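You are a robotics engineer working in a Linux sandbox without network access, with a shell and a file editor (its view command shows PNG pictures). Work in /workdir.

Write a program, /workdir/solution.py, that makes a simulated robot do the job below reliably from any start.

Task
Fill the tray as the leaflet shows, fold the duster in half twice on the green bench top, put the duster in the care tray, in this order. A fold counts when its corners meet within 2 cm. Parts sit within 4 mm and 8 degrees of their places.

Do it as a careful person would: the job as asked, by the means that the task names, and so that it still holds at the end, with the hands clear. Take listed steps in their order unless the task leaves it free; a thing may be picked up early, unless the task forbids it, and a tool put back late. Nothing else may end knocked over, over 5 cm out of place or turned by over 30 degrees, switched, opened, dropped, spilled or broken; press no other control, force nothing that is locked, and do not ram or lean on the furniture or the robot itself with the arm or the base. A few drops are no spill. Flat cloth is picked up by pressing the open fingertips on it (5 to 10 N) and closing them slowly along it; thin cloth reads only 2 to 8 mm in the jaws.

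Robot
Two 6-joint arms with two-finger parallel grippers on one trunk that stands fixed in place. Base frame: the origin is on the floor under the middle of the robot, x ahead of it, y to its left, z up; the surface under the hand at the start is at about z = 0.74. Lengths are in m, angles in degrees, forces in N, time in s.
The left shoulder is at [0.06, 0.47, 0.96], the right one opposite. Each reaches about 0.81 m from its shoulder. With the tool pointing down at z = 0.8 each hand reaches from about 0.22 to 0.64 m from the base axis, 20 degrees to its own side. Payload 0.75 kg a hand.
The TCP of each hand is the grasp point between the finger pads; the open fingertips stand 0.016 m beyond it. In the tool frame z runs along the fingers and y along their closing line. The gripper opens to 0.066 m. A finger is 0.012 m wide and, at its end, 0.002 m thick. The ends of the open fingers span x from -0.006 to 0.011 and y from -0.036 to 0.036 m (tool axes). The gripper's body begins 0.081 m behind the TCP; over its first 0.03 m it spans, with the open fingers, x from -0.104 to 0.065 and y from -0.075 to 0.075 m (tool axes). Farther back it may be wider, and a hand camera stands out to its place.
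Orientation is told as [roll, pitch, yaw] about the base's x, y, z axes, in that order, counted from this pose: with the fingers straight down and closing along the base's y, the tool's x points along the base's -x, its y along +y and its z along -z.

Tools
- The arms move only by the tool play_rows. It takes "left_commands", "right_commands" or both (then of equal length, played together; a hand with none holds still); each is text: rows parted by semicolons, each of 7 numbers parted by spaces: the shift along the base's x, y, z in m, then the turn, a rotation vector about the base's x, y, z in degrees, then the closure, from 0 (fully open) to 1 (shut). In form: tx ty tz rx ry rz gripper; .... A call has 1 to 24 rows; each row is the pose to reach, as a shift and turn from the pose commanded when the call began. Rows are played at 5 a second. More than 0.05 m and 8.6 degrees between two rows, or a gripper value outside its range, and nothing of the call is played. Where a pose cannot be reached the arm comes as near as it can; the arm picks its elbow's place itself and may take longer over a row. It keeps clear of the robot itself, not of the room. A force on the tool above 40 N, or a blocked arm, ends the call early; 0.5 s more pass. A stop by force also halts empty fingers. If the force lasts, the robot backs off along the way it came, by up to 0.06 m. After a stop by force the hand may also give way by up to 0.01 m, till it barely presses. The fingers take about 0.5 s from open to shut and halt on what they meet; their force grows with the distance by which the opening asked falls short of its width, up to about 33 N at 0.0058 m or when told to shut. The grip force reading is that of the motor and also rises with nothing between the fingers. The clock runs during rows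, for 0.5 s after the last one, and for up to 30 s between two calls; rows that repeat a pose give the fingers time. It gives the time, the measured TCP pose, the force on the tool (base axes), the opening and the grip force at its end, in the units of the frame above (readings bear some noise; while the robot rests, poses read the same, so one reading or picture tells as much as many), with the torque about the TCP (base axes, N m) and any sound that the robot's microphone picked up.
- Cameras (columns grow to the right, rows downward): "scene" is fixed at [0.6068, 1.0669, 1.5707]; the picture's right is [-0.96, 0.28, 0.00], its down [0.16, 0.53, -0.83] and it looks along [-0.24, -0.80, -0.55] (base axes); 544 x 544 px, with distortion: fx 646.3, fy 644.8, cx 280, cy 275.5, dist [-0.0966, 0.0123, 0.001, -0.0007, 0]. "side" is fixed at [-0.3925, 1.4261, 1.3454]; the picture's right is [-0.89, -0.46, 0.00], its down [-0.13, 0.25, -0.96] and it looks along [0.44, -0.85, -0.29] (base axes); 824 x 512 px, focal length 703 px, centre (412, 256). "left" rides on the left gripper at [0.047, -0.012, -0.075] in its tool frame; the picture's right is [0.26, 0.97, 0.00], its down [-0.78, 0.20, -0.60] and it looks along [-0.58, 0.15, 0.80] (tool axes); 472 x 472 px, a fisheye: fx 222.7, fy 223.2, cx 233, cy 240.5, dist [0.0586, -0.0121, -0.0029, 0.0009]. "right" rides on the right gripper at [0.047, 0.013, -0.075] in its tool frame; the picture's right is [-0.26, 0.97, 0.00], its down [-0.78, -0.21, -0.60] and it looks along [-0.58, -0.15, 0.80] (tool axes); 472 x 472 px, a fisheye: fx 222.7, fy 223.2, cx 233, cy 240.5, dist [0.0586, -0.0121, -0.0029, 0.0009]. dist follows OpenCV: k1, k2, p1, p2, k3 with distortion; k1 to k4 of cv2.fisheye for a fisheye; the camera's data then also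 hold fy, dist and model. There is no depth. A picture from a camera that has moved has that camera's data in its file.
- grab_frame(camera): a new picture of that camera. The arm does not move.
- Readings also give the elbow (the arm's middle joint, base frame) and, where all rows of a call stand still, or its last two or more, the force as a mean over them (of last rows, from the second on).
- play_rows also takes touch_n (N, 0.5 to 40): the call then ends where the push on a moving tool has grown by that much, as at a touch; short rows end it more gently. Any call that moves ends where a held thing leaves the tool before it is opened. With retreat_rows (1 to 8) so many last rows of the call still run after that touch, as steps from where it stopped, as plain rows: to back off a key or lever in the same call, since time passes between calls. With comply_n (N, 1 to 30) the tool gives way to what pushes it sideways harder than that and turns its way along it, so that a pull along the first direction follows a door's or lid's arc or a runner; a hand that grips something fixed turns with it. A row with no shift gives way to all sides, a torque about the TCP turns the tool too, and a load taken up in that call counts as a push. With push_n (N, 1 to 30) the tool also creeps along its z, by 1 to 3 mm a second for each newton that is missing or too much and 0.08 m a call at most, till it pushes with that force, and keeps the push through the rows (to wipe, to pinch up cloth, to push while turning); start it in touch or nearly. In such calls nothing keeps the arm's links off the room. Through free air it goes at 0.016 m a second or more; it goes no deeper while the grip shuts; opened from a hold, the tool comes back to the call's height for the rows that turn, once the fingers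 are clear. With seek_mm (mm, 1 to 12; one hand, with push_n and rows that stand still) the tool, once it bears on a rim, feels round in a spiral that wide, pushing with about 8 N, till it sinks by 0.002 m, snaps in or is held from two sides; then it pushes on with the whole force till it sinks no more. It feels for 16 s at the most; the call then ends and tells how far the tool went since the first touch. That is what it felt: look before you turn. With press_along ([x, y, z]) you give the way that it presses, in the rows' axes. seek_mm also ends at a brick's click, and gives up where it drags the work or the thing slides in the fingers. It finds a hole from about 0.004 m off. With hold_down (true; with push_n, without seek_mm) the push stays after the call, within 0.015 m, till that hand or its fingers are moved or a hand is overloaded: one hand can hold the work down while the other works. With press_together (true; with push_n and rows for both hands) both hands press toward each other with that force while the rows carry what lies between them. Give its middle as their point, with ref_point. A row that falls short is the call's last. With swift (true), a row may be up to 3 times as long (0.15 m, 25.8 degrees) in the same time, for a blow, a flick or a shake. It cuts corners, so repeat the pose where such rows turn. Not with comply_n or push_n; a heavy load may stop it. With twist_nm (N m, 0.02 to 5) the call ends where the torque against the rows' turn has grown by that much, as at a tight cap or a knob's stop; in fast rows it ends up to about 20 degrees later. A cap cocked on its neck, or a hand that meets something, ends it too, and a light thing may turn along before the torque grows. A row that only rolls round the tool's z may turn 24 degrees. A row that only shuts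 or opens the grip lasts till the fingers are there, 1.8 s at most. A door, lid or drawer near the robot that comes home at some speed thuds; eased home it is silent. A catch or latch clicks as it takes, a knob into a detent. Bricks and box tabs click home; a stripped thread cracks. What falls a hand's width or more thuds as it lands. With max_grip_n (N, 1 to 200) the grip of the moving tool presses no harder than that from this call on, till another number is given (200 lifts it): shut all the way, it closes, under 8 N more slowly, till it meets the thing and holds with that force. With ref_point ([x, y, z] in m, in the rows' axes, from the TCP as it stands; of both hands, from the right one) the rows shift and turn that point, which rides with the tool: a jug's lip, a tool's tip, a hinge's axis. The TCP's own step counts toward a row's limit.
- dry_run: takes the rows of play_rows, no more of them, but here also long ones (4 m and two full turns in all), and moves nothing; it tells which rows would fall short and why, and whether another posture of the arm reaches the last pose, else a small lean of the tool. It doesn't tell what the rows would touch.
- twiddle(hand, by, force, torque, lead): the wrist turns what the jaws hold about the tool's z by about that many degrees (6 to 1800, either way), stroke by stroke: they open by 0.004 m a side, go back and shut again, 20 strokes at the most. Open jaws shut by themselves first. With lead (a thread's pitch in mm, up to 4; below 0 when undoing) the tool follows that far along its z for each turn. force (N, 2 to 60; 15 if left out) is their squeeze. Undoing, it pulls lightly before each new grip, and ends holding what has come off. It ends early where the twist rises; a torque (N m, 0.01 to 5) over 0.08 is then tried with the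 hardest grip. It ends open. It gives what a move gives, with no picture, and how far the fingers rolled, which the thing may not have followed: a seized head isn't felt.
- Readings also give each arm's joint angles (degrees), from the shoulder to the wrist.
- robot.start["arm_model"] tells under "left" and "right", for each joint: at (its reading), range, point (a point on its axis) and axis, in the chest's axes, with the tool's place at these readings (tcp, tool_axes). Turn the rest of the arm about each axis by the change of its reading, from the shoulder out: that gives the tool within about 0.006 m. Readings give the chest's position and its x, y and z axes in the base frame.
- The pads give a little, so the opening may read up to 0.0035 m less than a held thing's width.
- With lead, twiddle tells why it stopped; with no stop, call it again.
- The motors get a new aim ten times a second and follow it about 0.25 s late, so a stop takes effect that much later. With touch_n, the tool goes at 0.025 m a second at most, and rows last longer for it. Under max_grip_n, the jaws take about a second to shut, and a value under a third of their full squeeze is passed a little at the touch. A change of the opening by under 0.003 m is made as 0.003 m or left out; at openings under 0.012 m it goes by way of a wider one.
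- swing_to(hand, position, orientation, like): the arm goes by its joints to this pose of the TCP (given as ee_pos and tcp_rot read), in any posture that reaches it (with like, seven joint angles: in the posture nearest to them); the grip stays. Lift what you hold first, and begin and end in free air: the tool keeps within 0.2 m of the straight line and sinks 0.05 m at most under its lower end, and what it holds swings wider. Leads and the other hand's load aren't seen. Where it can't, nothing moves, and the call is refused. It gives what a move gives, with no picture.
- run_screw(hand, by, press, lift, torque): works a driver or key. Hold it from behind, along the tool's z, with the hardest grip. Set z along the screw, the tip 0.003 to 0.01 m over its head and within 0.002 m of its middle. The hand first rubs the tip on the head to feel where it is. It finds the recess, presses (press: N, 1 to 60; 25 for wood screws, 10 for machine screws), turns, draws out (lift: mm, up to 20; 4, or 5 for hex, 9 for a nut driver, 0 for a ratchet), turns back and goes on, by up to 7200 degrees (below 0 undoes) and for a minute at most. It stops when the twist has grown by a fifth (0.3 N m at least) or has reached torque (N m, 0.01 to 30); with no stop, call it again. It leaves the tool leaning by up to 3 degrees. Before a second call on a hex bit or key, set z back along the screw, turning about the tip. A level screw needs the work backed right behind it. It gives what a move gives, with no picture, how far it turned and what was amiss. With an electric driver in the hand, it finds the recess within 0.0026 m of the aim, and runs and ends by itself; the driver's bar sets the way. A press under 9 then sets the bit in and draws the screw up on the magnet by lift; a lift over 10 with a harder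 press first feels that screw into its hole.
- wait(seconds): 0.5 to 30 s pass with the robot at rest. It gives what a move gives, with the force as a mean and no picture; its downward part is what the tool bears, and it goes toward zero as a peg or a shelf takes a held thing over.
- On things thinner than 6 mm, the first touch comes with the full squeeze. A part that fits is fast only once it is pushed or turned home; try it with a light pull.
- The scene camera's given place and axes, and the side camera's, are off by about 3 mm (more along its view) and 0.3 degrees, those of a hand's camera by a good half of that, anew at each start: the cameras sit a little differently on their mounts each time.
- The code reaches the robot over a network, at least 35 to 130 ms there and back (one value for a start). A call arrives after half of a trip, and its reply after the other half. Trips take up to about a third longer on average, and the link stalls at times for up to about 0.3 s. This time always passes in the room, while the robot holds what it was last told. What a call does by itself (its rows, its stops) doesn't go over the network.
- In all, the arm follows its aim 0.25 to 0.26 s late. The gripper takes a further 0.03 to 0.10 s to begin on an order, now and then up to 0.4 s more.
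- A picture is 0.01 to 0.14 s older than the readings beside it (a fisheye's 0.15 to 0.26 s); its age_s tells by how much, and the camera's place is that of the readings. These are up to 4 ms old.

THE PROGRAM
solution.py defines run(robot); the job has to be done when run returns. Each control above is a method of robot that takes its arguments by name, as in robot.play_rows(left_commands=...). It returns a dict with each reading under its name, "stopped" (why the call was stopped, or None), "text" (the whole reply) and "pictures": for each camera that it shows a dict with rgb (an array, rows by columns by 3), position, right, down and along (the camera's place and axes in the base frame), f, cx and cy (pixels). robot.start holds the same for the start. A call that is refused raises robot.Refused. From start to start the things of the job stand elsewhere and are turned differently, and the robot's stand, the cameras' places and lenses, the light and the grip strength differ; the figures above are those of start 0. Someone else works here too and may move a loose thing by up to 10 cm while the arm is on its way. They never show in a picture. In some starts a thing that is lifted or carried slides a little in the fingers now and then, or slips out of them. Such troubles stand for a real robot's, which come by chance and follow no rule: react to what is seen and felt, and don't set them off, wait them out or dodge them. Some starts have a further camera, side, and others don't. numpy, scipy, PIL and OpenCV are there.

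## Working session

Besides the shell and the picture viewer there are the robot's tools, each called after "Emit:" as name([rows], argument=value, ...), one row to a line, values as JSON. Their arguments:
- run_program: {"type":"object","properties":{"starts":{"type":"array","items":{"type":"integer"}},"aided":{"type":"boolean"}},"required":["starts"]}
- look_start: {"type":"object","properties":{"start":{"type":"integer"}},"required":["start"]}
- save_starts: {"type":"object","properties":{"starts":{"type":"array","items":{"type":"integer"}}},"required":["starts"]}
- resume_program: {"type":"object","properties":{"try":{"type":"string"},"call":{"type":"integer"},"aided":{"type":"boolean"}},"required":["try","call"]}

Start 0 reads:
clock: 0.0
left_ee_pos: [0.3034, 0.1817, 1.0823]
left_tcp_rot: [0.6, 0.6, -0.1]
left_ft_force: [-0.2, -0.5, 0.0]
left_torque: [-0.02, -0.02, 0.03]
left_gripper_width: 0.066
left_gripper_force: 0.2
left_joint angles: [49.8, 4.3, 0.0, 80.5, 0.1, 96.1, 49.7]
left_elbow: [0.1129, 0.4082, 1.2549]
right_ee_pos: [0.3488, -0.0474, 0.9768]
right_tcp_rot: [-0.7, 0.6, 0.3]
right_ft_force: [0.7, 0.4, 0.2]
right_torque: [0.02, -0.02, -0.05]
right_gripper_width: 0.066
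right_gripper_force: 0.1
right_joint angles: [55.6, 33.5, 0.0, 56.6, 0.1, 90.8, 55.2]
right_elbow: [0.1819, -0.292, 1.177]
chest position: [0.0001, -0.0001, 0.9598]
chest axes: [[1.0, 0.0, 0.0], [0.0, 1.0, 0.0], [0.0, 0.0, 1.0]]
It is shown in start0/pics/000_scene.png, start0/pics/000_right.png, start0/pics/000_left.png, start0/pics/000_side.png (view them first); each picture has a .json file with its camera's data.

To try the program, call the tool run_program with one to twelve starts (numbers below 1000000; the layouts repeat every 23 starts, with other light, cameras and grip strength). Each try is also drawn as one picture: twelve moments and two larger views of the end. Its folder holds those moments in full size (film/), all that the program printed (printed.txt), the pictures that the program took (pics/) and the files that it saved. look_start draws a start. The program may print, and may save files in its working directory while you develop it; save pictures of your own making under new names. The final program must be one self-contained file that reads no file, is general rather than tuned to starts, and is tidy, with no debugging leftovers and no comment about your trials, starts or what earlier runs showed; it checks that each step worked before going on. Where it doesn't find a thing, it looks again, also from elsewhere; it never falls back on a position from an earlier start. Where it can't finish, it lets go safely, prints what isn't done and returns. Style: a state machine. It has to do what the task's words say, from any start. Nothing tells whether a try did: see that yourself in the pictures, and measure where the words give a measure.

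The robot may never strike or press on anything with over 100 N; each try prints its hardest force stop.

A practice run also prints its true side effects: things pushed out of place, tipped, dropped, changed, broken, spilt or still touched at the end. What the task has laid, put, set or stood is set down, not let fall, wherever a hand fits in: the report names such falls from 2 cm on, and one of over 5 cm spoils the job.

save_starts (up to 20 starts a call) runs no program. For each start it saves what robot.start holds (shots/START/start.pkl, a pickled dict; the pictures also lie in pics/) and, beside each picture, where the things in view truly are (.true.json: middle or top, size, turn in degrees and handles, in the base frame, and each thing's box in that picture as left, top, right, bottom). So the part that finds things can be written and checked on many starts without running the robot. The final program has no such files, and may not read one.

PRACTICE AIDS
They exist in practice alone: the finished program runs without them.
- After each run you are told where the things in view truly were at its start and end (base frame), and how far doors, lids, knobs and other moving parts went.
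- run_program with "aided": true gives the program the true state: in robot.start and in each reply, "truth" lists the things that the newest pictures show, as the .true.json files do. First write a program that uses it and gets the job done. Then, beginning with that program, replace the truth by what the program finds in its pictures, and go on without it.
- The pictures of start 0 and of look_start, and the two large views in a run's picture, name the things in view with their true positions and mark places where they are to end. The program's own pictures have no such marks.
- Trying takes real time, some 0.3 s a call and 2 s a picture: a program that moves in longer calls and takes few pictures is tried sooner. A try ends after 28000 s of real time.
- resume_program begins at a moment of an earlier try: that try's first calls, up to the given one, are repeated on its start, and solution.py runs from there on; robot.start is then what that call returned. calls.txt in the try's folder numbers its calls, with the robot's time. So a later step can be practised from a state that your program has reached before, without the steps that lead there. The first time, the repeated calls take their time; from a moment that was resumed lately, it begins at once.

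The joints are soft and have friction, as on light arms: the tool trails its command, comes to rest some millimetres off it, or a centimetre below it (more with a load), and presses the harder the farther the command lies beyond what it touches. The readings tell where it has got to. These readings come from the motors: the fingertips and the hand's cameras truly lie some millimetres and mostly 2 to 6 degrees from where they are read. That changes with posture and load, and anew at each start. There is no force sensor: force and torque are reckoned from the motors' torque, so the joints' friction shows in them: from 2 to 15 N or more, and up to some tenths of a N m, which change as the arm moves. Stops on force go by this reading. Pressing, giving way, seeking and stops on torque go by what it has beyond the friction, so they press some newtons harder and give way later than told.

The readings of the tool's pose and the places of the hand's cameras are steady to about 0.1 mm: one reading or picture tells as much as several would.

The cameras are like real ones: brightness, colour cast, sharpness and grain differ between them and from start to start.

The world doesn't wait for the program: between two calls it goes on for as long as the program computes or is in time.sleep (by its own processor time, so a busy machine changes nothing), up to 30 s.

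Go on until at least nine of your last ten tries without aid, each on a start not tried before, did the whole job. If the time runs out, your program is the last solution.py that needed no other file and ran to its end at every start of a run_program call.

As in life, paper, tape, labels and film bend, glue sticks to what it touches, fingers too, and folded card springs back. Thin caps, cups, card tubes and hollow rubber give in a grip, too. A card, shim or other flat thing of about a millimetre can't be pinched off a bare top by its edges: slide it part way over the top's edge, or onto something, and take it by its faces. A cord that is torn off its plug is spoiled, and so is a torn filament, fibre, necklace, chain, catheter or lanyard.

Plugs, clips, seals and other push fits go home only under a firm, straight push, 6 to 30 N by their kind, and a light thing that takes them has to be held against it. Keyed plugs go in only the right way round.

```bash
cd /workdir; ls -laR . | head -50; nproc; free -g; python3 -V; python3 -c "import cv2, scipy, numpy; print(cv2.__version__, scipy.__version__, numpy.__version__)"; cat start0/pics/*.json
```

```text
.:
total 16
drwxr-xr-x  4 agent agent 4096 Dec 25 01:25 .
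drwxr-xr-x 22 root  root  4096 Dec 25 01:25 ..
drwxr-xr-x  2 agent agent 4096 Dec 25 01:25 pics
drwxr-xr-x  3 agent agent 4096 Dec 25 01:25 start0

./pics:
total 8
drwxr-xr-x 2 agent agent 4096 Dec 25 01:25 .
drwxr-xr-x 4 agent agent 4096 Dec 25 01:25 ..

./start0:
total 12
drwxr-xr-x 3 agent agent 4096 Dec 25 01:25 .
drwxr-xr-x 4 agent agent 4096 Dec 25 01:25 ..
drwxr-xr-x 2 agent agent 4096 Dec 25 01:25 pics

./start0/pics:
total 1596
drwxr-xr-x 2 agent agent   4096 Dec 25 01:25 .
drwxr-xr-x 3 agent agent   4096 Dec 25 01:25 ..
-rw-r--r-- 1 agent agent    273 Jan  1  1970 000_left.json
-rw-r--r-- 1 agent agent 261989 Jan  1  1970 000_left.png
-rw-r--r-- 1 agent agent    276 Jan  1  1970 000_right.json
-rw-r--r-- 1 agent agent 315973 Jan  1  1970 000_right.png
-rw-r--r-- 1 agent agent    273 Jan  1  1970 000_scene.json
-rw-r--r-- 1 agent agent 469739 Jan  1  1970 000_scene.png
-rw-r--r-- 1 agent agent    198 Jan  1  1970 000_side.json
-rw-r--r-- 1 agent agent 556522 Jan  1  1970 000_side.png
2
               total        used        free      shared  buff/cache   available
Mem:               3           0           3           0           0           3
Swap:              0           0           0
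Python 3.13.15
4.12.0 1.16.1 2.3.5
{"position": [0.2567, 0.1687, 1.1575], "right": [-0.253, 0.9674, 0.0119], "down": [0.783, 0.1975, 0.5898], "along": [0.5682, 0.1586, -0.8075], "f": 222.7, "cx": 233.0, "cy": 240.5, "fy": 223.2, "dist": [0.0586, -0.0121, -0.0029, 0.0009], "model": "fisheye", "age_s": 0.223}{"position": [0.303, -0.0349, 1.0526], "right": [0.252, 0.9676, -0.0167], "down": [0.7832, -0.1938, 0.5908], "along": [0.5683, -0.1619, -0.8067], "f": 222.7, "cx": 233.0, "cy": 240.5, "fy": 223.2, "dist": [0.0586, -0.0121, -0.0029, 0.0009], "model": "fisheye", "age_s": 0.247}{"position": [0.6068, 1.0669, 1.5707], "right": [-0.9592, 0.2826, 0.0], "down": [0.1564, 0.5307, -0.833], "along": [-0.2354, -0.799, -0.5533], "f": 646.3, "cx": 280.0, "cy": 275.5, "fy": 644.8, "dist": [-0.0966, 0.0123, 0.001, -0.0007, 0], "model": "radial", "age_s": 0.13}{"position": [-0.3925, 1.4261, 1.3454], "right": [-0.8894, -0.4571, 0.0], "down": [-0.131, 0.2549, -0.958], "along": [0.4379, -0.8521, -0.2866], "f": 703.4, "cx": 412.0, "cy": 256.0, "age_s": 0.119}
```

View /workdir/start0/pics/000_scene.png

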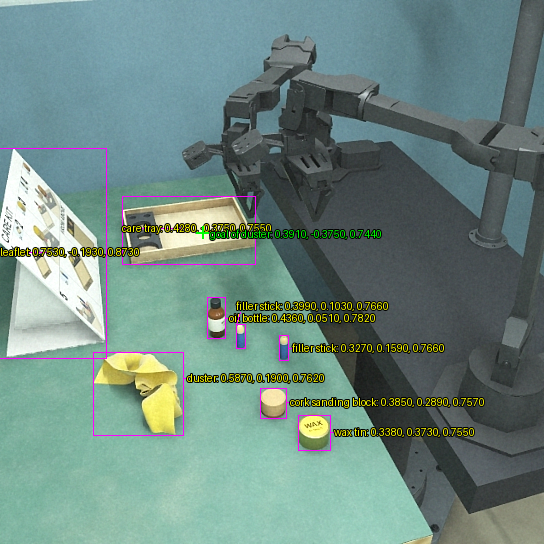

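View /workdir/start0/pics/000_right.png

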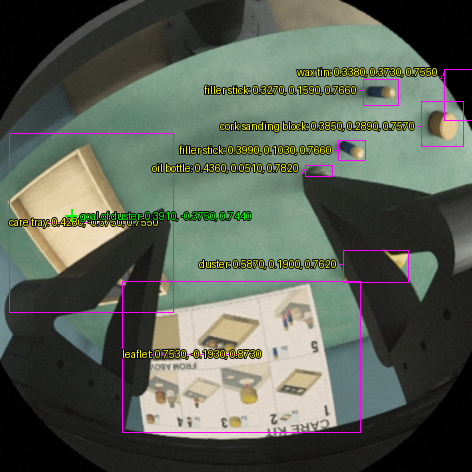

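View /workdir/start0/pics/000_left.png

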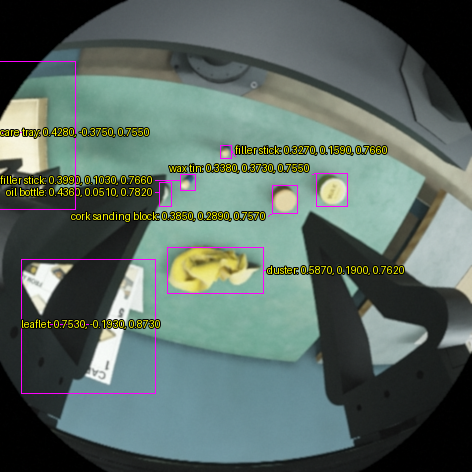

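View /workdir/start0/pics/000_side.png

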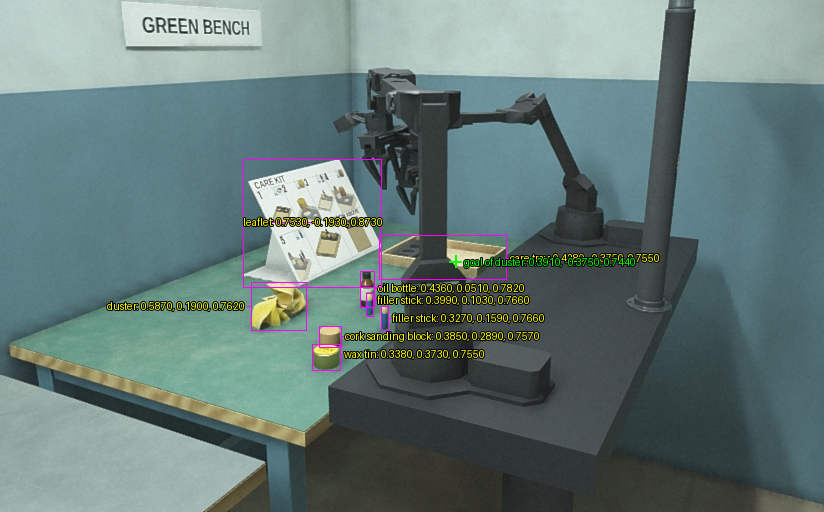

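Emit:
save_starts(starts=[0,1,2,3,4,5,6,7,8,9,10,11,12,13,14,15,16,17,18,19])

```text
shots/0: start.pkl, pics/000_scene.true.json, pics/000_right.true.json, pics/000_left.true.json, pics/000_side.true.json
shots/1: start.pkl, pics/000_scene.true.json, pics/000_right.true.json, pics/000_left.true.json, pics/000_side.true.json
shots/2: start.pkl, pics/000_scene.true.json, pics/000_right.true.json, pics/000_left.true.json, pics/000_side.true.json
shots/3: start.pkl, pics/000_scene.true.json, pics/000_right.true.json, pics/000_left.true.json, pics/000_side.true.json
shots/4: start.pkl, pics/000_scene.true.json, pics/000_right.true.json, pics/000_left.true.json, pics/000_side.true.json
shots/5: start.pkl, pics/000_scene.true.json, pics/000_right.true.json, pics/000_left.true.json, pics/000_side.true.json
shots/6: start.pkl, pics/000_scene.true.json, pics/000_right.true.json, pics/000_left.true.json, pics/000_side.true.json
shots/7: start.pkl, pics/000_scene.true.json, pics/000_right.true.json, pics/000_left.true.json, pics/000_side.true.json
shots/8: start.pkl, pics/000_scene.true.json, pics/000_right.true.json, pics/000_left.true.json, pics/000_side.true.json
shots/9: start.pkl, pics/000_scene.true.json, pics/000_right.true.json, pics/000_left.true.json, pics/000_side.true.json
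shots/10: start.pkl, pics/000_scene.true.json, pics/000_right.true.json, pics/000_left.true.json, pics/000_side.true.json
shots/11: start.pkl, pics/000_scene.true.json, pics/000_right.true.json, pics/000_left.true.json, pics/000_side.true.json
shots/12: start.pkl, pics/000_scene.true.json, pics/000_right.true.json, pics/000_left.true.json, pics/000_side.true.json
shots/13: start.pkl, pics/000_scene.true.json, pics/000_right.true.json, pics/000_left.true.json, pics/000_side.true.json
shots/14: start.pkl, pics/000_scene.true.json, pics/000_right.true.json, pics/000_left.true.json, pics/000_side.true.json
shots/15: start.pkl, pics/000_scene.true.json, pics/000_right.true.json, pics/000_left.true.json, pics/000_side.true.json
shots/16: start.pkl, pics/000_scene.true.json, pics/000_right.true.json, pics/000_left.true.json, pics/000_side.true.json
shots/17: start.pkl, pics/000_scene.true.json, pics/000_right.true.json, pics/000_left.true.json, pics/000_side.true.json
shots/18: start.pkl, pics/000_scene.true.json, pics/000_right.true.json, pics/000_left.true.json, pics/000_side.true.json
shots/19: start.pkl, pics/000_scene.true.json, pics/000_right.true.json, pics/000_left.true.json, pics/000_side.true.json
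```

Emit:
save_starts(starts=[20,21,22,23,24,25,26,27,28,29,30,31,32,33,34,35,36,37,38,39])

```text
shots/20: start.pkl, pics/000_scene.true.json, pics/000_right.true.json, pics/000_left.true.json, pics/000_side.true.json
shots/21: start.pkl, pics/000_scene.true.json, pics/000_right.true.json, pics/000_left.true.json, pics/000_side.true.json
shots/22: start.pkl, pics/000_scene.true.json, pics/000_right.true.json, pics/000_left.true.json, pics/000_side.true.json
shots/23: start.pkl, pics/000_scene.true.json, pics/000_right.true.json, pics/000_left.true.json, pics/000_side.true.json
shots/24: start.pkl, pics/000_scene.true.json, pics/000_right.true.json, pics/000_left.true.json, pics/000_side.true.json
shots/25: start.pkl, pics/000_scene.true.json, pics/000_right.true.json, pics/000_left.true.json, pics/000_side.true.json
shots/26: start.pkl, pics/000_scene.true.json, pics/000_right.true.json, pics/000_left.true.json, pics/000_side.true.json
shots/27: start.pkl, pics/000_scene.true.json, pics/000_right.true.json, pics/000_left.true.json, pics/000_side.true.json
shots/28: start.pkl, pics/000_scene.true.json, pics/000_right.true.json, pics/000_left.true.json, pics/000_side.true.json
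shots/29: start.pkl, pics/000_scene.true.json, pics/000_right.true.json, pics/000_left.true.json, pics/000_side.true.json
shots/30: start.pkl, pics/000_scene.true.json, pics/000_right.true.json, pics/000_left.true.json, pics/000_side.true.json
shots/31: start.pkl, pics/000_scene.true.json, pics/000_right.true.json, pics/000_left.true.json, pics/000_side.true.json
shots/32: start.pkl, pics/000_scene.true.json, pics/000_right.true.json, pics/000_left.true.json, pics/000_side.true.json
shots/33: start.pkl, pics/000_scene.true.json, pics/000_right.true.json, pics/000_left.true.json, pics/000_side.true.json
shots/34: start.pkl, pics/000_scene.true.json, pics/000_right.true.json, pics/000_left.true.json, pics/000_side.true.json
shots/35: start.pkl, pics/000_scene.true.json, pics/000_right.true.json, pics/000_left.true.json, pics/000_side.true.json
shots/36: start.pkl, pics/000_scene.true.json, pics/000_right.true.json, pics/000_left.true.json, pics/000_side.true.json
shots/37: start.pkl, pics/000_scene.true.json, pics/000_right.true.json, pics/000_left.true.json, pics/000_side.true.json
shots/38: start.pkl, pics/000_scene.true.json, pics/000_right.true.json, pics/000_left.true.json, pics/000_side.true.json
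shots/39: start.pkl, pics/000_scene.true.json, pics/000_right.true.json, pics/000_left.true.json, pics/000_side.true.json
```

```bash
cd /workdir; ls -R shots/0; cat shots/0/pics/000_scene.true.json; echo; python3 -c "
import pickle
s=pickle.load(open('shots/0/start.pkl','rb'))
for k,v in s.items():
    if k=='pictures':
        for c,p in v.items(): print(c,{a:(b if a!='rgb' else b.shape) for a,b in p.items()})
    else: print(k,repr(v))
"
```

```text
shots/0:
pics
start.pkl

shots/0/pics:
000_left.json
000_left.png
000_left.true.json
000_right.json
000_right.png
000_right.true.json
000_scene.json
000_scene.png
000_scene.true.json
000_side.json
000_side.png
000_side.true.json
{"time_s": 0.0, "things": [{"name": "wax tin", "centre": [0.338, 0.373, 0.755], "size": [0.053, 0.053, 0.031], "yaw": -179.0, "tilt": 0, "foot_top_z": [0.74, 0.771], "box": [298, 415, 330, 450]}, {"name": "oil bottle", "centre": [0.436, 0.051, 0.782], "size": [0.034, 0.034, 0.084], "yaw": -117.0, "tilt": 0, "foot_top_z": [0.74, 0.824], "box": [207, 297, 225, 338]}, {"name": "cork sanding block", "centre": [0.385, 0.289, 0.757], "size": [0.044, 0.044, 0.034], "yaw": -34.0, "tilt": 0, "foot_top_z": [0.74, 0.774], "box": [260, 388, 286, 418]}, {"name": "filler stick", "centre": [0.327, 0.159, 0.766], "size": [0.016, 0.016, 0.052], "yaw": 64.0, "tilt": 0, "foot_top_z": [0.74, 0.792], "box": [279, 335, 288, 360]}, {"name": "filler stick", "centre": [0.399, 0.103, 0.766], "size": [0.016, 0.016, 0.052], "yaw": 143.0, "tilt": 0, "foot_top_z": [0.74, 0.792], "box": [236, 324, 245, 348]}, {"name": "duster", "centre": [0.587, 0.19, 0.762], "corners": [[0.542, 0.256, 0.741], [0.594, 0.102, 0.76], [0.689, 0.135, 0.741], [0.561, 0.305, 0.745]], "top_z": 0.805, "own_corners": [[0.561, 0.305, 0.745], [0.565, 0.2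, 0.741], [0.689, 0.135, 0.741], [0.544, 0.22, 0.779]], "lies_open": 0.2, "box": [93, 352, 183, 435]}, {"name": "green bench top", "top": [0.608, -0.05, 0.74], "size": [1.28, 0.74], "yaw": -90.0}, {"name": "care tray", "top": [0.391, -0.375, 0.744], "size": [0.22, 0.218], "yaw": -90.0}, {"name": "care tray", "centre": [0.428, -0.375, 0.755], "size": [0.232, 0.304, 0.03], "yaw": -90.0, "tilt": 0, "foot_top_z": [0.74, 0.77], "box": [122, 196, 255, 264]}, {"name": "leaflet", "centre": [0.753, -0.193, 0.873], "size": [0.42, 0.193, 0.265], "yaw": -91.0, "tilt": 0, "foot_top_z": [0.74, 1.005], "box": [-3, 148, 106, 358]}]}
stopped None
text 'clock: 0.0\nleft_ee_pos: [0.3034, 0.1817, 1.0823]\nleft_tcp_rot: [0.6, 0.6, -0.1]\nleft_ft_force: [-0.2, -0.5, 0.0]\nleft_torque: [-0.02, -0.02, 0.03]\nleft_gripper_width: 0.066\nleft_gripper_force: 0.2\nleft_joint angles: [49.8, 4.3, 0.0, 80.5, 0.1, 96.1, 49.7]\nleft_elbow: [0.1129, 0.4082, 1.2549]\nright_ee_pos: [0.3488, -0.0474, 0.9768]\nright_tcp_rot: [-0.7, 0.6, 0.3]\nright_ft_force: [0.7, 0.4, 0.2]\nright_torque: [0.02, -0.02, -0.05]\nright_gripper_width: 0.066\nright_gripper_force: 0.1\nright_joint angles: [55.6, 33.5, 0.0, 56.6, 0.1, 90.8, 55.2]\nright_elbow: [0.1819, -0.292, 1.177]\nchest position: [0.0001, -0.0001, 0.9598]\nchest axes: [[1.0, 0.0, 0.0], [0.0, 1.0, 0.0], [0.0, 0.0, 1.0]]'
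clock 0.0
left_ee_pos [0.3034, 0.1817, 1.0823]
left_tcp_rot [0.6, 0.6, -0.1]
left_ft_force [-0.2, -0.5, 0.0]
left_torque [-0.02, -0.02, 0.03]
left_gripper_width 0.066
left_gripper_force 0.2
left_joint angles [49.8, 4.3, 0.0, 80.5, 0.1, 96.1, 49.7]
left_elbow [0.1129, 0.4082, 1.2549]
right_ee_pos [0.3488, -0.0474, 0.9768]
right_tcp_rot [-0.7, 0.6, 0.3]
right_ft_force [0.7, 0.4, 0.2]
right_torque [0.02, -0.02, -0.05]
right_gripper_width 0.066
right_gripper_force 0.1
right_joint angles [55.6, 33.5, 0.0, 56.6, 0.1, 90.8, 55.2]
right_elbow [0.1819, -0.292, 1.177]
chest position [0.0001, -0.0001, 0.9598]
chest axes [[1.0, 0.0, 0.0], [0.0, 1.0, 0.0], [0.0, 0.0, 1.0]]
scene {'position': array([0.6068, 1.0669, 1.5707]), 'right': array([-0.9592,  0.2826,  0.    ]), 'down': array([ 0.1564,  0.5307, -0.833 ]), 'along': array([-0.2354, -0.799 , -0.5533]), 'f': 646.3, 'cx': 280.0, 'cy': 275.5, 'fy': 644.8, 'dist': array([-0.0966,  0.0123,  0.001 , -0.0007,  0.    ]), 'model': 'radial', 'age_s': 0.13, 'rgb': (544, 544, 3)}
right {'position': array([ 0.303 , -0.0349,  1.0526]), 'right': array([ 0.252 ,  0.9676, -0.0167]), 'down': array([ 0.7832, -0.1938,  0.5908]), 'along': array([ 0.5683, -0.1619, -0.8067]), 'f': 222.7, 'cx': 233.0, 'cy': 240.5, 'fy': 223.2, 'dist': array([ 0.0586, -0.0121, -0.0029,  0.0009]), 'model': 'fisheye', 'age_s': 0.247, 'rgb': (472, 472, 3)}
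left {'position': array([0.2567, 0.1687, 1.1575]), 'right': array([-0.253 ,  0.9674,  0.0119]), 'down': array([0.783 , 0.1975, 0.5898]), 'along': array([ 0.5682,  0.1586, -0.8075]), 'f': 222.7, 'cx': 233.0, 'cy': 240.5, 'fy': 223.2, 'dist': array([ 0.0586, -0.0121, -0.0029,  0.0009]), 'model': 'fisheye', 'age_s': 0.223, 'rgb': (472, 472, 3)}
side {'position': array([-0.3925,  1.4261,  1.3454]), 'right': array([-0.8894, -0.4571,  0.    ]), 'down': array([-0.131 ,  0.2549, -0.958 ]), 'along': array([ 0.4379, -0.8521, -0.2866]), 'f': 703.4, 'cx': 412.0, 'cy': 256.0, 'age_s': 0.119, 'rgb': (512, 824, 3)}
arm_model {'left': {'at': [49.81, 4.29, 0.0, 80.49, 0.08, 96.14, 49.66], 'range': [[-175.0, 175.0], [-104.0, 70.0], [0.0, 0.0], [2.0, 178.0], [-175.0, 175.0], [-105.0, 126.0], [-175.0, 175.0]], 'point': [[0.06, 0.47, -0.048], [0.06, 0.47, 0.0], [0.06, 0.47, 0.0], [0.1128, 0.4075, 0.2947], [0.2413, 0.2553, 0.3129], [0.3056, 0.1793, 0.322], [0.3044, 0.1804, 0.2173]], 'axis': [[0.0, 0.0, -1.0], [0.7639, 0.6453, 0.0], [0.0, 0.0, 0.0], [0.7639, 0.6453, 0.0], [-0.6426, 0.7608, -0.091], [0.764, 0.6452, -0.0014], [0.0114, -0.0113, 0.9999]], 'slides': [False, False, False, False, False, False, False], 'tcp': [0.3034, 0.1815, 0.1223], 'tool_axes': [[-0.9999, 0.0019, 0.0106], [0.002, 0.9999, 0.0112], [-0.0106, 0.0113, -0.9999]]}, 'right': {'at': [55.59, 33.53, 0.0, 56.62, 0.14, 90.82, 55.24], 'range': [[-175.0, 175.0], [-104.0, 70.0], [0.0, 0.0], [2.0, 178.0], [-175.0, 175.0], [-105.0, 126.0], [-175.0, 175.0]], 'point': [[0.06, -0.47, -0.0481], [0.06, -0.47, 0.0], [0.06, -0.47, 0.0], [0.1817, -0.2923, 0.2172], [0.2947, -0.1273, 0.2167], [0.3512, -0.0448, 0.2164], [0.35, -0.0462, 0.1117]], 'axis': [[0.0, 0.0, 1.0], [-0.825, 0.5651, 0.0], [0.0, 0.0, 0.0], [-0.825, 0.5651, 0.0], [0.5651,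 0.825, -0.0025], [-0.825, 0.5651, 0.0024], [-0.0116, -0.0126, -0.9999]], 'slides': [False, False, False, False, False, False, False], 'tcp': [0.349, -0.0474, 0.0167], 'tool_axes': [[-0.9999, -0.0052, 0.0108], [-0.0053, 0.9999, -0.0125], [-0.0108, -0.0126, -0.9999]]}}
```

```bash
cd /workdir; mkdir -p dev; cat > dev/montage.py <<'E'
import pickle,cv2,numpy as np,sys
def mont(ims,cols):
    h,w=ims[0].shape[:2]
    rows=(len(ims)+cols-1)//cols
    M=np.zeros((rows*h,cols*w,3),np.uint8)
    for i,im in enumerate(ims):
        M[(i//cols)*h:(i//cols+1)*h,(i%cols)*w:(i%cols+1)*w]=im
    return M
if __name__=='__main__':
  for k in range(4):
    ims=[]
    for s in range(k*6,k*6+6):
        st=pickle.load(open(f'shots/{s}/start.pkl','rb'))
        im=st['pictures']['scene']['rgb'][...,::-1].copy()
        cv2.putText(im,str(s),(10,30),0,1,(0,0,255),2)
        ims.append(im)
    cv2.imwrite(f'dev/m{k}.png',mont(ims,3))
E
python3 dev/montage.py
python3 - <<'E'
import json,pickle
for s in range(24):
    st=pickle.load(open(f'/workdir/shots/{s}/start.pkl','rb'))
    th={}
    for c in st['pictures']:
        t=json.load(open(f'/workdir/shots/{s}/pics/000_{c}.true.json'))
        for x in t['things']:
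            x.pop('box',None)
            th[json.dumps(x)]=x
    print('==',s,list(st['pictures']),st['pictures']['scene']['position'],st['chest position'],st['chest axes'][0], st['left_ee_pos'],st['right_ee_pos'])
    for x in th.values():
        print('   ',x['name'],x.get('centre',x.get('top')),x.get('size'),x.get('yaw'),x.get('lies_open',''),x.get('own_corners',''))
E
```

```text
== 0 ['scene', 'right', 'left', 'side'] [0.6068 1.0669 1.5707] [0.0001, -0.0001, 0.9598] [1.0, 0.0, 0.0] [0.3034, 0.1817, 1.0823] [0.3488, -0.0474, 0.9768]
    wax tin [0.338, 0.373, 0.755] [0.053, 0.053, 0.031] -179.0  
    oil bottle [0.436, 0.051, 0.782] [0.034, 0.034, 0.084] -117.0  
    cork sanding block [0.385, 0.289, 0.757] [0.044, 0.044, 0.034] -34.0  
    filler stick [0.327, 0.159, 0.766] [0.016, 0.016, 0.052] 64.0  
    filler stick [0.399, 0.103, 0.766] [0.016, 0.016, 0.052] 143.0  
    duster [0.587, 0.19, 0.762] None None 0.2 [[0.561, 0.305, 0.745], [0.565, 0.2, 0.741], [0.689, 0.135, 0.741], [0.544, 0.22, 0.779]]
    green bench top [0.608, -0.05, 0.74] [1.28, 0.74] -90.0  
    care tray [0.391, -0.375, 0.744] [0.22, 0.218] -90.0  
    care tray [0.428, -0.375, 0.755] [0.232, 0.304, 0.03] -90.0  
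    leaflet [0.753, -0.193, 0.873] [0.42, 0.193, 0.265] -91.0  
== 1 ['scene', 'right', 'left', 'side'] [ 0.3422 -0.5874  1.6502] [0.0002, -0.0002, 0.9599] [1.0, 0.0004, 0.0] [0.3755, 0.3594, 1.0109] [0.2885, -0.0143, 1.0617]
    wax tin [0.414, 0.282, 0.755] [0.053, 0.053, 0.031] -114.0  
    oil bottle [0.363, 0.443, 0.782] [0.034, 0.034, 0.084] -55.0  
    cork sanding block [0.503, 0.485, 0.757] [0.044, 0.044, 0.034] -30.0  
    filler stick [0.333, 0.108, 0.766] [0.016, 0.016, 0.052] -157.0  
    filler stick [0.389, 0.151, 0.766] [0.016, 0.016, 0.052] -7.0  
    duster [0.577, 0.214, 0.761] None None 0.2 [[0.538, 0.324, 0.742], [0.554, 0.225, 0.741], [0.692, 0.144, 0.742], [0.52, 0.237, 0.756]]
    green bench top [0.658, 0.0, 0.74] [1.28, 0.74] -90.0  
    care tray [0.441, -0.325, 0.744] [0.22, 0.218] -90.0  
== 2 ['scene', 'right', 'left', 'side'] [-0.1755 -0.5549  1.4277] [-0.0001, -0.0, 0.96] [1.0, 0.0004, 0.0] [0.448, 0.378, 0.9846] [0.286, -0.0361, 1.0493]
    wax tin [0.373, 0.182, 0.755] [0.053, 0.053, 0.031] -125.0  
    oil bottle [0.438, 0.375, 0.782] [0.034, 0.034, 0.084] 150.0  
    cork sanding block [0.313, 0.087, 0.757] [0.044, 0.044, 0.034] -139.0  
    filler stick [0.493, 0.36, 0.766] [0.016, 0.016, 0.052] 43.0  
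    filler stick [0.366, 0.28, 0.766] [0.016, 0.016, 0.052] -172.0  
    duster [0.561, 0.245, 0.756] None None 0.2 [[0.537, 0.364, 0.743], [0.53, 0.267, 0.744], [0.646, 0.152, 0.741], [0.54, 0.263, 0.787]]
    green bench top [0.608, -0.05, 0.74] [1.28, 0.74] -90.0  
    care tray [0.391, -0.375, 0.744] [0.22, 0.218] -90.0  
== 3 ['scene', 'right', 'left', 'side'] [0.6792 0.7498 1.3891] [-0.0001, 0.0002, 0.96] [1.0, 0.0, 0.0] [0.3561, 0.217, 0.9767] [0.2838, -0.0511, 1.0489]
    wax tin [0.296, 0.396, 0.755] [0.053, 0.053, 0.031] 66.0  
    oil bottle [0.49, 0.39, 0.782] [0.034, 0.034, 0.084] -102.0  
    cork sanding block [0.368, 0.135, 0.757] [0.044, 0.044, 0.034] -20.0  
    filler stick [0.406, 0.189, 0.766] [0.016, 0.016, 0.052] 169.0  
    filler stick [0.396, 0.076, 0.766] [0.016, 0.016, 0.052] 174.0  
    duster [0.544, 0.205, 0.757] None None 0.2 [[0.521, 0.317, 0.741], [0.547, 0.227, 0.74], [0.617, 0.09, 0.741], [0.493, 0.219, 0.773]]
    green bench top [0.608, -0.05, 0.74] [1.28, 0.74] -90.0  
    care tray [0.391, -0.375, 0.744] [0.22, 0.218] -90.0  
== 4 ['scene', 'right', 'left', 'side'] [0.7263 0.755  1.389 ] [0.0001, -0.0001, 0.96] [1.0, 0.0, 0.0] [0.433, 0.3886, 1.0001] [0.2824, -0.0591, 1.0425]
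    wax tin [0.386, 0.322, 0.755] [0.053, 0.053, 0.031] -41.0  
    oil bottle [0.387, 0.011, 0.782] [0.034, 0.034, 0.084] 104.0  
    cork sanding block [0.316, 0.17, 0.757] [0.044, 0.044, 0.034] -63.0  
    filler stick [0.449, 0.451, 0.766] [0.016, 0.016, 0.052] 147.0  
    filler stick [0.272, 0.304, 0.766] [0.016, 0.016, 0.052] 88.0  
    duster [0.539, 0.231, 0.758] None None 0.2 [[0.529, 0.348, 0.741], [0.541, 0.251, 0.74], [0.626, 0.129, 0.741], [0.491, 0.247, 0.762]]
    green bench top [0.608, -0.05, 0.74] [1.28, 0.74] -90.0  
    care tray [0.391, -0.375, 0.744] [0.22, 0.218] -90.0  
== 5 ['scene', 'right', 'left', 'side'] [-0.2052  0.5726  1.4611] [-0.0, -0.0002, 0.9599] [1.0, 0.0004, 0.0] [0.4133, 0.3252, 1.056] [0.2877, -0.0181, 1.0439]
    wax tin [0.328, 0.086, 0.755] [0.053, 0.053, 0.031] -137.0  
    oil bottle [0.344, 0.163, 0.782] [0.034, 0.034, 0.084] -65.0  
    cork sanding block [0.467, 0.436, 0.757] [0.044, 0.044, 0.034] -168.0  
    filler stick [0.378, 0.436, 0.766] [0.016, 0.016, 0.052] -162.0  
    filler stick [0.29, 0.248, 0.766] [0.016, 0.016, 0.052] 22.0  
    duster [0.551, 0.197, 0.758] None None 0.21 [[0.481, 0.305, 0.747], [0.525, 0.213, 0.741], [0.676, 0.129, 0.741], [0.496, 0.192, 0.764]]
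    green bench top [0.608, -0.05, 0.74] [1.28, 0.74] -90.0  
    care tray [0.391, -0.375, 0.744] [0.22, 0.218] -90.0  
== 6 ['scene', 'right', 'left', 'side'] [0.8447 0.5188 1.5512] [-0.0002, 0.0001, 0.9599] [1.0, 0.0, 0.0] [0.3534, 0.2232, 1.0606] [0.351, -0.026, 0.9698]
    wax tin [0.418, 0.379, 0.755] [0.053, 0.053, 0.031] -168.0  
    oil bottle [0.374, 0.233, 0.782] [0.034, 0.034, 0.084] -178.0  
    cork sanding block [0.435, 0.025, 0.757] [0.044, 0.044, 0.034] -112.0  
    filler stick [0.338, 0.16, 0.766] [0.016, 0.016, 0.052] 67.0  
    filler stick [0.353, 0.394, 0.766] [0.016, 0.016, 0.052] 33.0  
    duster [0.563, 0.243, 0.76] None None 0.19 [[0.524, 0.363, 0.741], [0.524, 0.259, 0.746], [0.654, 0.138, 0.741], [0.562, 0.267, 0.788]]
    green bench top [0.608, -0.05, 0.74] [1.28, 0.74] -90.0  
    care tray [0.391, -0.375, 0.744] [0.22, 0.218] -90.0  
    care tray [0.428, -0.375, 0.755] [0.232, 0.304, 0.03] -90.0  
    leaflet [0.76, -0.155, 0.873] [0.42, 0.193, 0.265] -90.0  
== 7 ['scene', 'right', 'left', 'side'] [-0.2127  0.8229  1.7813] [-0.0001, 0.0001, 0.96] [1.0, 0.0, 0.0] [0.3396, 0.4539, 1.0356] [0.2839, 0.046, 0.95]
    wax tin [0.321, 0.379, 0.755] [0.053, 0.053, 0.031] -40.0  
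    oil bottle [0.317, 0.475, 0.782] [0.034, 0.034, 0.084] -38.0  
    cork sanding block [0.346, 0.302, 0.757] [0.044, 0.044, 0.034] 180.0  
    filler stick [0.378, 0.506, 0.766] [0.016, 0.016, 0.052] -61.0  
    filler stick [0.585, 0.406, 0.766] [0.016, 0.016, 0.052] 0.0  
    duster [0.524, 0.259, 0.76] None None 0.2 [[0.491, 0.359, 0.741], [0.506, 0.265, 0.741], [0.615, 0.162, 0.741], [0.488, 0.264, 0.786]]
    green bench top [0.608, 0.05, 0.74] [1.28, 0.74] -90.0  
    care tray [0.391, -0.275, 0.744] [0.22, 0.218] -90.0  
    care tray [0.428, -0.275, 0.755] [0.232, 0.304, 0.03] -90.0  
== 8 ['scene', 'right', 'left', 'side'] [ 0.8482 -0.3934  1.6412] [-0.0003, 0.0001, 0.96] [1.0, 0.0004, 0.0] [0.3881, 0.3707, 1.0718] [0.2876, -0.0024, 0.9503]
    wax tin [0.311, 0.105, 0.755] [0.053, 0.053, 0.031] 176.0  
    oil bottle [0.317, 0.31, 0.782] [0.034, 0.034, 0.084] 171.0  
    cork sanding block [0.535, 0.404, 0.757] [0.044, 0.044, 0.034] 59.0  
    filler stick [0.416, 0.418, 0.766] [0.016, 0.016, 0.052] -156.0  
    filler stick [0.309, 0.227, 0.766] [0.016, 0.016, 0.052] 70.0  
    duster [0.547, 0.244, 0.758] None None 0.2 [[0.522, 0.37, 0.744], [0.528, 0.261, 0.741], [0.632, 0.158, 0.741], [0.54, 0.262, 0.786]]
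    green bench top [0.608, -0.05, 0.74] [1.28, 0.74] -90.0  
    care tray [0.391, -0.375, 0.744] [0.22, 0.218] -90.0  
    care tray [0.428, -0.375, 0.755] [0.232, 0.304, 0.03] -90.0  
== 9 ['scene', 'right', 'left', 'side'] [0.8348 0.4154 1.5226] [0.0001, -0.0002, 0.96] [1.0, 0.0, 0.0] [0.3364, 0.1053, 1.0034] [0.3029, -0.1819, 1.0806]
    wax tin [0.381, 0.256, 0.755] [0.053, 0.053, 0.031] 148.0  
    oil bottle [0.391, 0.086, 0.782] [0.034, 0.034, 0.084] 21.0  
    cork sanding block [0.298, 0.06, 0.757] [0.044, 0.044, 0.034] 57.0  
    filler stick [0.42, -0.165, 0.766] [0.016, 0.016, 0.052] -80.0  
    filler stick [0.332, 0.17, 0.766] [0.016, 0.016, 0.052] 156.0  
    duster [0.497, -0.047, 0.757] None None 0.27 [[0.455, 0.065, 0.741], [0.479, -0.041, 0.741], [0.611, -0.126, 0.741], [0.416, -0.08, 0.741]]
    green bench top [0.608, -0.25, 0.74] [1.28, 0.74] -90.0  
    care tray [0.391, -0.575, 0.744] [0.22, 0.218] -90.0  
== 10 ['scene', 'right', 'left', 'side'] [0.6535 0.5288 1.4685] [-0.0001, 0.0, 0.96] [1.0, 0.0, 0.0] [0.2861, 0.0341, 1.0709] [0.3639, -0.2795, 1.0497]
    wax tin [0.371, 0.091, 0.755] [0.053, 0.053, 0.031] -61.0  
    oil bottle [0.335, 0.246, 0.782] [0.034, 0.034, 0.084] -76.0  
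    cork sanding block [0.303, -0.046, 0.757] [0.044, 0.044, 0.034] 8.0  
    filler stick [0.286, 0.073, 0.766] [0.016, 0.016, 0.052] -95.0  
    filler stick [0.372, -0.122, 0.766] [0.016, 0.016, 0.052] 59.0  
    duster [0.511, 0.062, 0.759] None None 0.19 [[0.486, 0.175, 0.741], [0.495, 0.079, 0.741], [0.598, -0.04, 0.741], [0.467, 0.081, 0.766]]
    green bench top [0.608, -0.25, 0.74] [1.28, 0.74] -90.0  
    care tray [0.391, -0.575, 0.744] [0.22, 0.218] -90.0  
    care tray [0.428, -0.575, 0.755] [0.232, 0.304, 0.03] -90.0  
== 11 ['scene', 'right', 'left', 'side'] [ 0.4216 -0.6246  1.6549] [0.0001, -0.0, 0.9601] [1.0, 0.0, 0.0] [0.3578, 0.2774, 1.0609] [0.2883, -0.01, 1.0724]
    wax tin [0.286, 0.379, 0.755] [0.053, 0.053, 0.031] 20.0  
    oil bottle [0.382, 0.167, 0.782] [0.034, 0.034, 0.084] -2.0  
    cork sanding block [0.287, 0.26, 0.757] [0.044, 0.044, 0.034] 61.0  
    filler stick [0.498, 0.384, 0.766] [0.016, 0.016, 0.052] 94.0  
    filler stick [0.243, 0.165, 0.766] [0.016, 0.016, 0.052] -51.0  
    duster [0.533, 0.21, 0.759] None None 0.2 [[0.492, 0.323, 0.741], [0.494, 0.214, 0.746], [0.65, 0.129, 0.741], [0.475, 0.22, 0.76]]
    green bench top [0.608, -0.05, 0.74] [1.28, 0.74] -90.0  
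    care tray [0.391, -0.375, 0.744] [0.22, 0.218] -90.0  
== 12 ['scene', 'right', 'left', 'side'] [0.725  0.4023 1.6809] [-0.0001, 0.0001, 0.96] [1.0, 0.0, 0.0] [0.348, 0.2314, 1.0719] [0.3336, -0.1134, 0.9886]
    wax tin [0.403, 0.401, 0.755] [0.053, 0.053, 0.031] 11.0  
    oil bottle [0.42, 0.073, 0.782] [0.034, 0.034, 0.084] 129.0  
    cork sanding block [0.39, 0.154, 0.757] [0.044, 0.044, 0.034] -96.0  
    filler stick [0.329, -0.009, 0.766] [0.016, 0.016, 0.052] -48.0  
    filler stick [0.29, 0.257, 0.766] [0.016, 0.016, 0.052] -122.0  
    duster [0.545, 0.223, 0.759] None None 0.22 [[0.529, 0.342, 0.741], [0.517, 0.245, 0.741], [0.643, 0.135, 0.741], [0.479, 0.232, 0.769]]
    green bench top [0.608, -0.05, 0.74] [1.28, 0.74] -90.0  
    care tray [0.391, -0.375, 0.744] [0.22, 0.218] -90.0  
    care tray [0.428, -0.375, 0.755] [0.232, 0.304, 0.03] -90.0  
    leaflet [0.751, -0.102, 0.873] [0.42, 0.193, 0.265] -93.0  
== 13 ['scene', 'right', 'left', 'side'] [ 0.2286 -0.6762  1.5847] [0.0002, -0.0, 0.96] [1.0, 0.0, 0.0] [0.374, 0.374, 1.0774] [0.2884, -0.0072, 1.0617]
    wax tin [0.318, 0.249, 0.755] [0.053, 0.053, 0.031] -8.0  
    oil bottle [0.447, 0.267, 0.782] [0.034, 0.034, 0.084] -110.0  
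    cork sanding block [0.393, 0.355, 0.757] [0.044, 0.044, 0.034] -79.0  
    filler stick [0.312, 0.167, 0.766] [0.016, 0.016, 0.052] -40.0  
    filler stick [0.337, 0.315, 0.766] [0.016, 0.016, 0.052] 32.0  
    duster [0.56, 0.233, 0.756] None None 0.27 [[0.552, 0.359, 0.742], [0.55, 0.266, 0.741], [0.66, 0.135, 0.741], [0.498, 0.244, 0.741]]
    green bench top [0.608, -0.05, 0.74] [1.28, 0.74] -90.0  
    care tray [0.391, -0.375, 0.744] [0.22, 0.218] -90.0  
== 14 ['scene', 'right', 'left', 'side'] [0.8189 0.4687 1.5637] [0.0, -0.0001, 0.9601] [1.0, 0.0, 0.0] [0.3997, 0.2915, 0.9972] [0.3486, -0.0505, 0.9785]
    wax tin [0.331, 0.308, 0.755] [0.053, 0.053, 0.031] -148.0  
    oil bottle [0.457, 0.38, 0.782] [0.034, 0.034, 0.084] 13.0  
    cork sanding block [0.278, 0.077, 0.757] [0.044, 0.044, 0.034] -145.0  
    filler stick [0.317, 0.181, 0.766] [0.016, 0.016, 0.052] -156.0  
    filler stick [0.424, 0.265, 0.766] [0.016, 0.016, 0.052] 46.0  
    duster [0.537, 0.177, 0.759] None None 0.2 [[0.496, 0.287, 0.741], [0.536, 0.191, 0.741], [0.633, 0.1, 0.741], [0.482, 0.167, 0.767]]
    green bench top [0.608, -0.05, 0.74] [1.28, 0.74] -90.0  
    care tray [0.391, -0.375, 0.744] [0.22, 0.218] -90.0  
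    care tray [0.428, -0.375, 0.755] [0.232, 0.304, 0.03] -90.0  
== 15 ['scene', 'right', 'left', 'side'] [0.3845 1.0509 1.7928] [0.0001, 0.0001, 0.9599] [1.0, 0.0, 0.0] [0.4702, 0.3265, 0.9961] [0.3495, -0.043, 1.0176]
    wax tin [0.382, 0.268, 0.755] [0.053, 0.053, 0.031] 147.0  
    oil bottle [0.506, 0.446, 0.782] [0.034, 0.034, 0.084] -72.0  
    cork sanding block [0.289, 0.251, 0.757] [0.044, 0.044, 0.034] -41.0  
    filler stick [0.4, -0.027, 0.766] [0.016, 0.016, 0.052] -76.0  
    filler stick [0.305, 0.392, 0.766] [0.016, 0.016, 0.052] -127.0  
    duster [0.49, 0.192, 0.756] None None 0.29 [[0.481, 0.313, 0.741], [0.519, 0.204, 0.741], [0.578, 0.071, 0.741], [0.415, 0.213, 0.741]]
    green bench top [0.608, -0.05, 0.74] [1.28, 0.74] -90.0  
    care tray [0.391, -0.375, 0.744] [0.22, 0.218] -90.0  
    care tray [0.428, -0.375, 0.755] [0.232, 0.304, 0.03] -90.0  
== 16 ['scene', 'right', 'left', 'side'] [-0.0314 -0.5887  1.9563] [0.0001, -0.0001, 0.9601] [1.0, 0.0, 0.0] [0.3919, 0.3697, 1.0551] [0.3529, -0.009, 0.9933]
    wax tin [0.475, 0.373, 0.755] [0.053, 0.053, 0.031] 98.0  
    oil bottle [0.3, 0.422, 0.782] [0.034, 0.034, 0.084] 46.0  
    cork sanding block [0.464, 0.051, 0.757] [0.044, 0.044, 0.034] 84.0  
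    filler stick [0.329, 0.297, 0.766] [0.016, 0.016, 0.052] -160.0  
    filler stick [0.374, 0.332, 0.766] [0.016, 0.016, 0.052] -61.0  
    duster [0.634, 0.284, 0.757] None None 0.22 [[0.609, 0.411, 0.741], [0.626, 0.295, 0.741], [0.717, 0.174, 0.741], [0.576, 0.278, 0.741]]
    green bench top [0.658, 0.0, 0.74] [1.28, 0.74] -90.0  
    care tray [0.441, -0.325, 0.744] [0.22, 0.218] -90.0  
    care tray [0.478, -0.325, 0.755] [0.232, 0.304, 0.03] -90.0  
== 17 ['scene', 'right', 'left', 'side'] [0.7802 0.541  1.4514] [-0.0001, 0.0001, 0.96] [1.0, 0.0004, 0.0] [0.3347, 0.2504, 1.0744] [0.3508, -0.0329, 1.0081]
    wax tin [0.3, 0.263, 0.755] [0.053, 0.053, 0.031] 52.0  
    oil bottle [0.4, 0.188, 0.782] [0.034, 0.034, 0.084] 27.0  
    cork sanding block [0.419, 0.267, 0.757] [0.044, 0.044, 0.034] 144.0  
    filler stick [0.294, 0.341, 0.766] [0.016, 0.016, 0.052] 10.0  
    filler stick [0.334, 0.133, 0.766] [0.016, 0.016, 0.052] 85.0  
    duster [0.565, 0.244, 0.756] None None 0.26 [[0.507, 0.359, 0.745], [0.53, 0.246, 0.743], [0.667, 0.183, 0.741], [0.595, 0.274, 0.741]]
    green bench top [0.608, -0.05, 0.74] [1.28, 0.74] -90.0  
    care tray [0.391, -0.375, 0.744] [0.22, 0.218] -90.0  
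    care tray [0.428, -0.375, 0.755] [0.232, 0.304, 0.03] -90.0  
== 18 ['scene', 'right', 'left', 'side'] [0.363  0.8339 1.5789] [-0.0001, 0.0001, 0.9601] [1.0, 0.0, 0.0] [0.3936, 0.4378, 1.0638] [0.2878, -0.0142, 1.0634]
    wax tin [0.368, 0.408, 0.755] [0.053, 0.053, 0.031] -96.0  
    oil bottle [0.346, 0.13, 0.782] [0.034, 0.034, 0.084] -23.0  
    cork sanding block [0.338, 0.247, 0.757] [0.044, 0.044, 0.034] 40.0  
    filler stick [0.299, 0.314, 0.766] [0.016, 0.016, 0.052] 37.0  
    filler stick [0.279, 0.468, 0.766] [0.016, 0.016, 0.052] 74.0  
    duster [0.536, 0.296, 0.758] None None 0.2 [[0.494, 0.418, 0.744], [0.522, 0.317, 0.741], [0.634, 0.192, 0.741], [0.489, 0.293, 0.784]]
    green bench top [0.608, 0.05, 0.74] [1.28, 0.74] -90.0  
    care tray [0.391, -0.275, 0.744] [0.22, 0.218] -90.0  
    care tray [0.428, -0.275, 0.755] [0.232, 0.304, 0.03] -90.0  
== 19 ['scene', 'right', 'left', 'side'] [-0.2657  0.3605  1.4732] [0.0001, -0.0001, 0.96] [1.0, 0.0, 0.0] [0.4645, 0.3516, 0.9762] [0.28, -0.066, 0.9513]
    wax tin [0.377, 0.281, 0.755] [0.053, 0.053, 0.031] 140.0  
    oil bottle [0.313, 0.176, 0.782] [0.034, 0.034, 0.084] -106.0  
    cork sanding block [0.297, 0.377, 0.757] [0.044, 0.044, 0.034] -158.0  
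    filler stick [0.29, 0.126, 0.766] [0.016, 0.016, 0.052] 88.0  
    filler stick [0.381, 0.103, 0.766] [0.016, 0.016, 0.052] -50.0  
    duster [0.551, 0.261, 0.76] None None 0.19 [[0.532, 0.376, 0.741], [0.542, 0.276, 0.74], [0.655, 0.18, 0.741], [0.523, 0.307, 0.782]]
    green bench top [0.608, -0.05, 0.74] [1.28, 0.74] -90.0  
    care tray [0.391, -0.375, 0.744] [0.22, 0.218] -90.0  
    care tray [0.428, -0.375, 0.755] [0.232, 0.304, 0.03] -90.0  
== 20 ['scene', 'right', 'left', 'side'] [-0.4453  1.5599  2.3241] [0.0, 0.0001, 0.9599] [1.0, 0.0, 0.0] [0.3913, 0.3592, 1.0583] [0.2872, 0.0098, 0.95]
    wax tin [0.431, 0.476, 0.755] [0.053, 0.053, 0.031] 38.0  
    oil bottle [0.43, 0.224, 0.782] [0.034, 0.034, 0.084] 34.0  
    cork sanding block [0.569, 0.419, 0.757] [0.044, 0.044, 0.034] -74.0  
    filler stick [0.41, 0.37, 0.766] [0.016, 0.016, 0.052] -9.0  
    filler stick [0.309, 0.377, 0.766] [0.016, 0.016, 0.052] -102.0  
    duster [0.589, 0.255, 0.759] None None 0.2 [[0.56, 0.367, 0.741], [0.597, 0.27, 0.741], [0.678, 0.169, 0.741], [0.547, 0.278, 0.778]]
    green bench top [0.658, 0.0, 0.74] [1.28, 0.74] -90.0  
    care tray [0.441, -0.325, 0.744] [0.22, 0.218] -90.0  
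    care tray [0.478, -0.325, 0.755] [0.232, 0.304, 0.03] -90.0  
== 21 ['scene', 'right', 'left', 'side'] [-0.103   0.3482  1.5905] [0.0001, -0.0, 0.9601] [1.0, 0.0, 0.0] [0.3593, 0.2744, 1.062] [0.282, -0.0602, 1.0358]
    wax tin [0.377, 0.329, 0.755] [0.053, 0.053, 0.031] -18.0  
    oil bottle [0.306, 0.229, 0.782] [0.034, 0.034, 0.084] 8.0  
    cork sanding block [0.41, 0.026, 0.757] [0.044, 0.044, 0.034] 159.0  
    filler stick [0.411, 0.247, 0.766] [0.016, 0.016, 0.052] 157.0  
    filler stick [0.379, 0.405, 0.766] [0.016, 0.016, 0.052] 109.0  
    duster [0.576, 0.243, 0.757] None None 0.26 [[0.524, 0.346, 0.741], [0.565, 0.245, 0.743], [0.688, 0.166, 0.741], [0.503, 0.217, 0.741]]
    green bench top [0.608, -0.05, 0.74] [1.28, 0.74] -90.0  
    care tray [0.391, -0.375, 0.744] [0.22, 0.218] -90.0  
== 22 ['scene', 'right', 'left', 'side'] [-0.1838 -0.5123  1.5373] [0.0001, 0.0, 0.96] [1.0, 0.0, 0.0] [0.4127, 0.3705, 1.0239] [0.3515, -0.0246, 0.9924]
    wax tin [0.436, 0.316, 0.755] [0.053, 0.053, 0.031] 19.0  
    oil bottle [0.287, 0.064, 0.782] [0.034, 0.034, 0.084] 8.0  
    cork sanding block [0.291, 0.247, 0.757] [0.044, 0.044, 0.034] 170.0  
    filler stick [0.425, 0.478, 0.766] [0.016, 0.016, 0.052] 30.0  
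    filler stick [0.41, 0.041, 0.766] [0.016, 0.016, 0.052] 141.0  
    duster [0.524, 0.214, 0.761] None None 0.2 [[0.518, 0.328, 0.742], [0.524, 0.227, 0.74], [0.595, 0.097, 0.741], [0.488, 0.251, 0.766]]
    green bench top [0.608, -0.05, 0.74] [1.28, 0.74] -90.0  
    care tray [0.391, -0.375, 0.744] [0.22, 0.218] -90.0  
    care tray [0.428, -0.375, 0.755] [0.232, 0.304, 0.03] -90.0  
== 23 ['scene', 'right', 'left', 'side'] [0.8476 0.5097 1.5339] [0.0001, -0.0, 0.9601] [1.0, 0.0, 0.0] [0.3797, 0.2629, 1.0681] [0.2793, -0.0698, 0.952]
    wax tin [0.338, 0.373, 0.755] [0.053, 0.053, 0.031] -179.0  
    oil bottle [0.436, 0.051, 0.782] [0.034, 0.034, 0.084] -117.0  
    cork sanding block [0.385, 0.289, 0.757] [0.044, 0.044, 0.034] -34.0  
    filler stick [0.327, 0.159, 0.766] [0.016, 0.016, 0.052] 64.0  
    filler stick [0.399, 0.103, 0.766] [0.016, 0.016, 0.052] 143.0  
    duster [0.587, 0.19, 0.762] None None 0.2 [[0.561, 0.305, 0.745], [0.565, 0.2, 0.741], [0.689, 0.135, 0.741], [0.544, 0.22, 0.779]]
    green bench top [0.608, -0.05, 0.74] [1.28, 0.74] -90.0  
    care tray [0.391, -0.375, 0.744] [0.22, 0.218] -90.0  
    care tray [0.428, -0.375, 0.755] [0.232, 0.304, 0.03] -90.0  
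```

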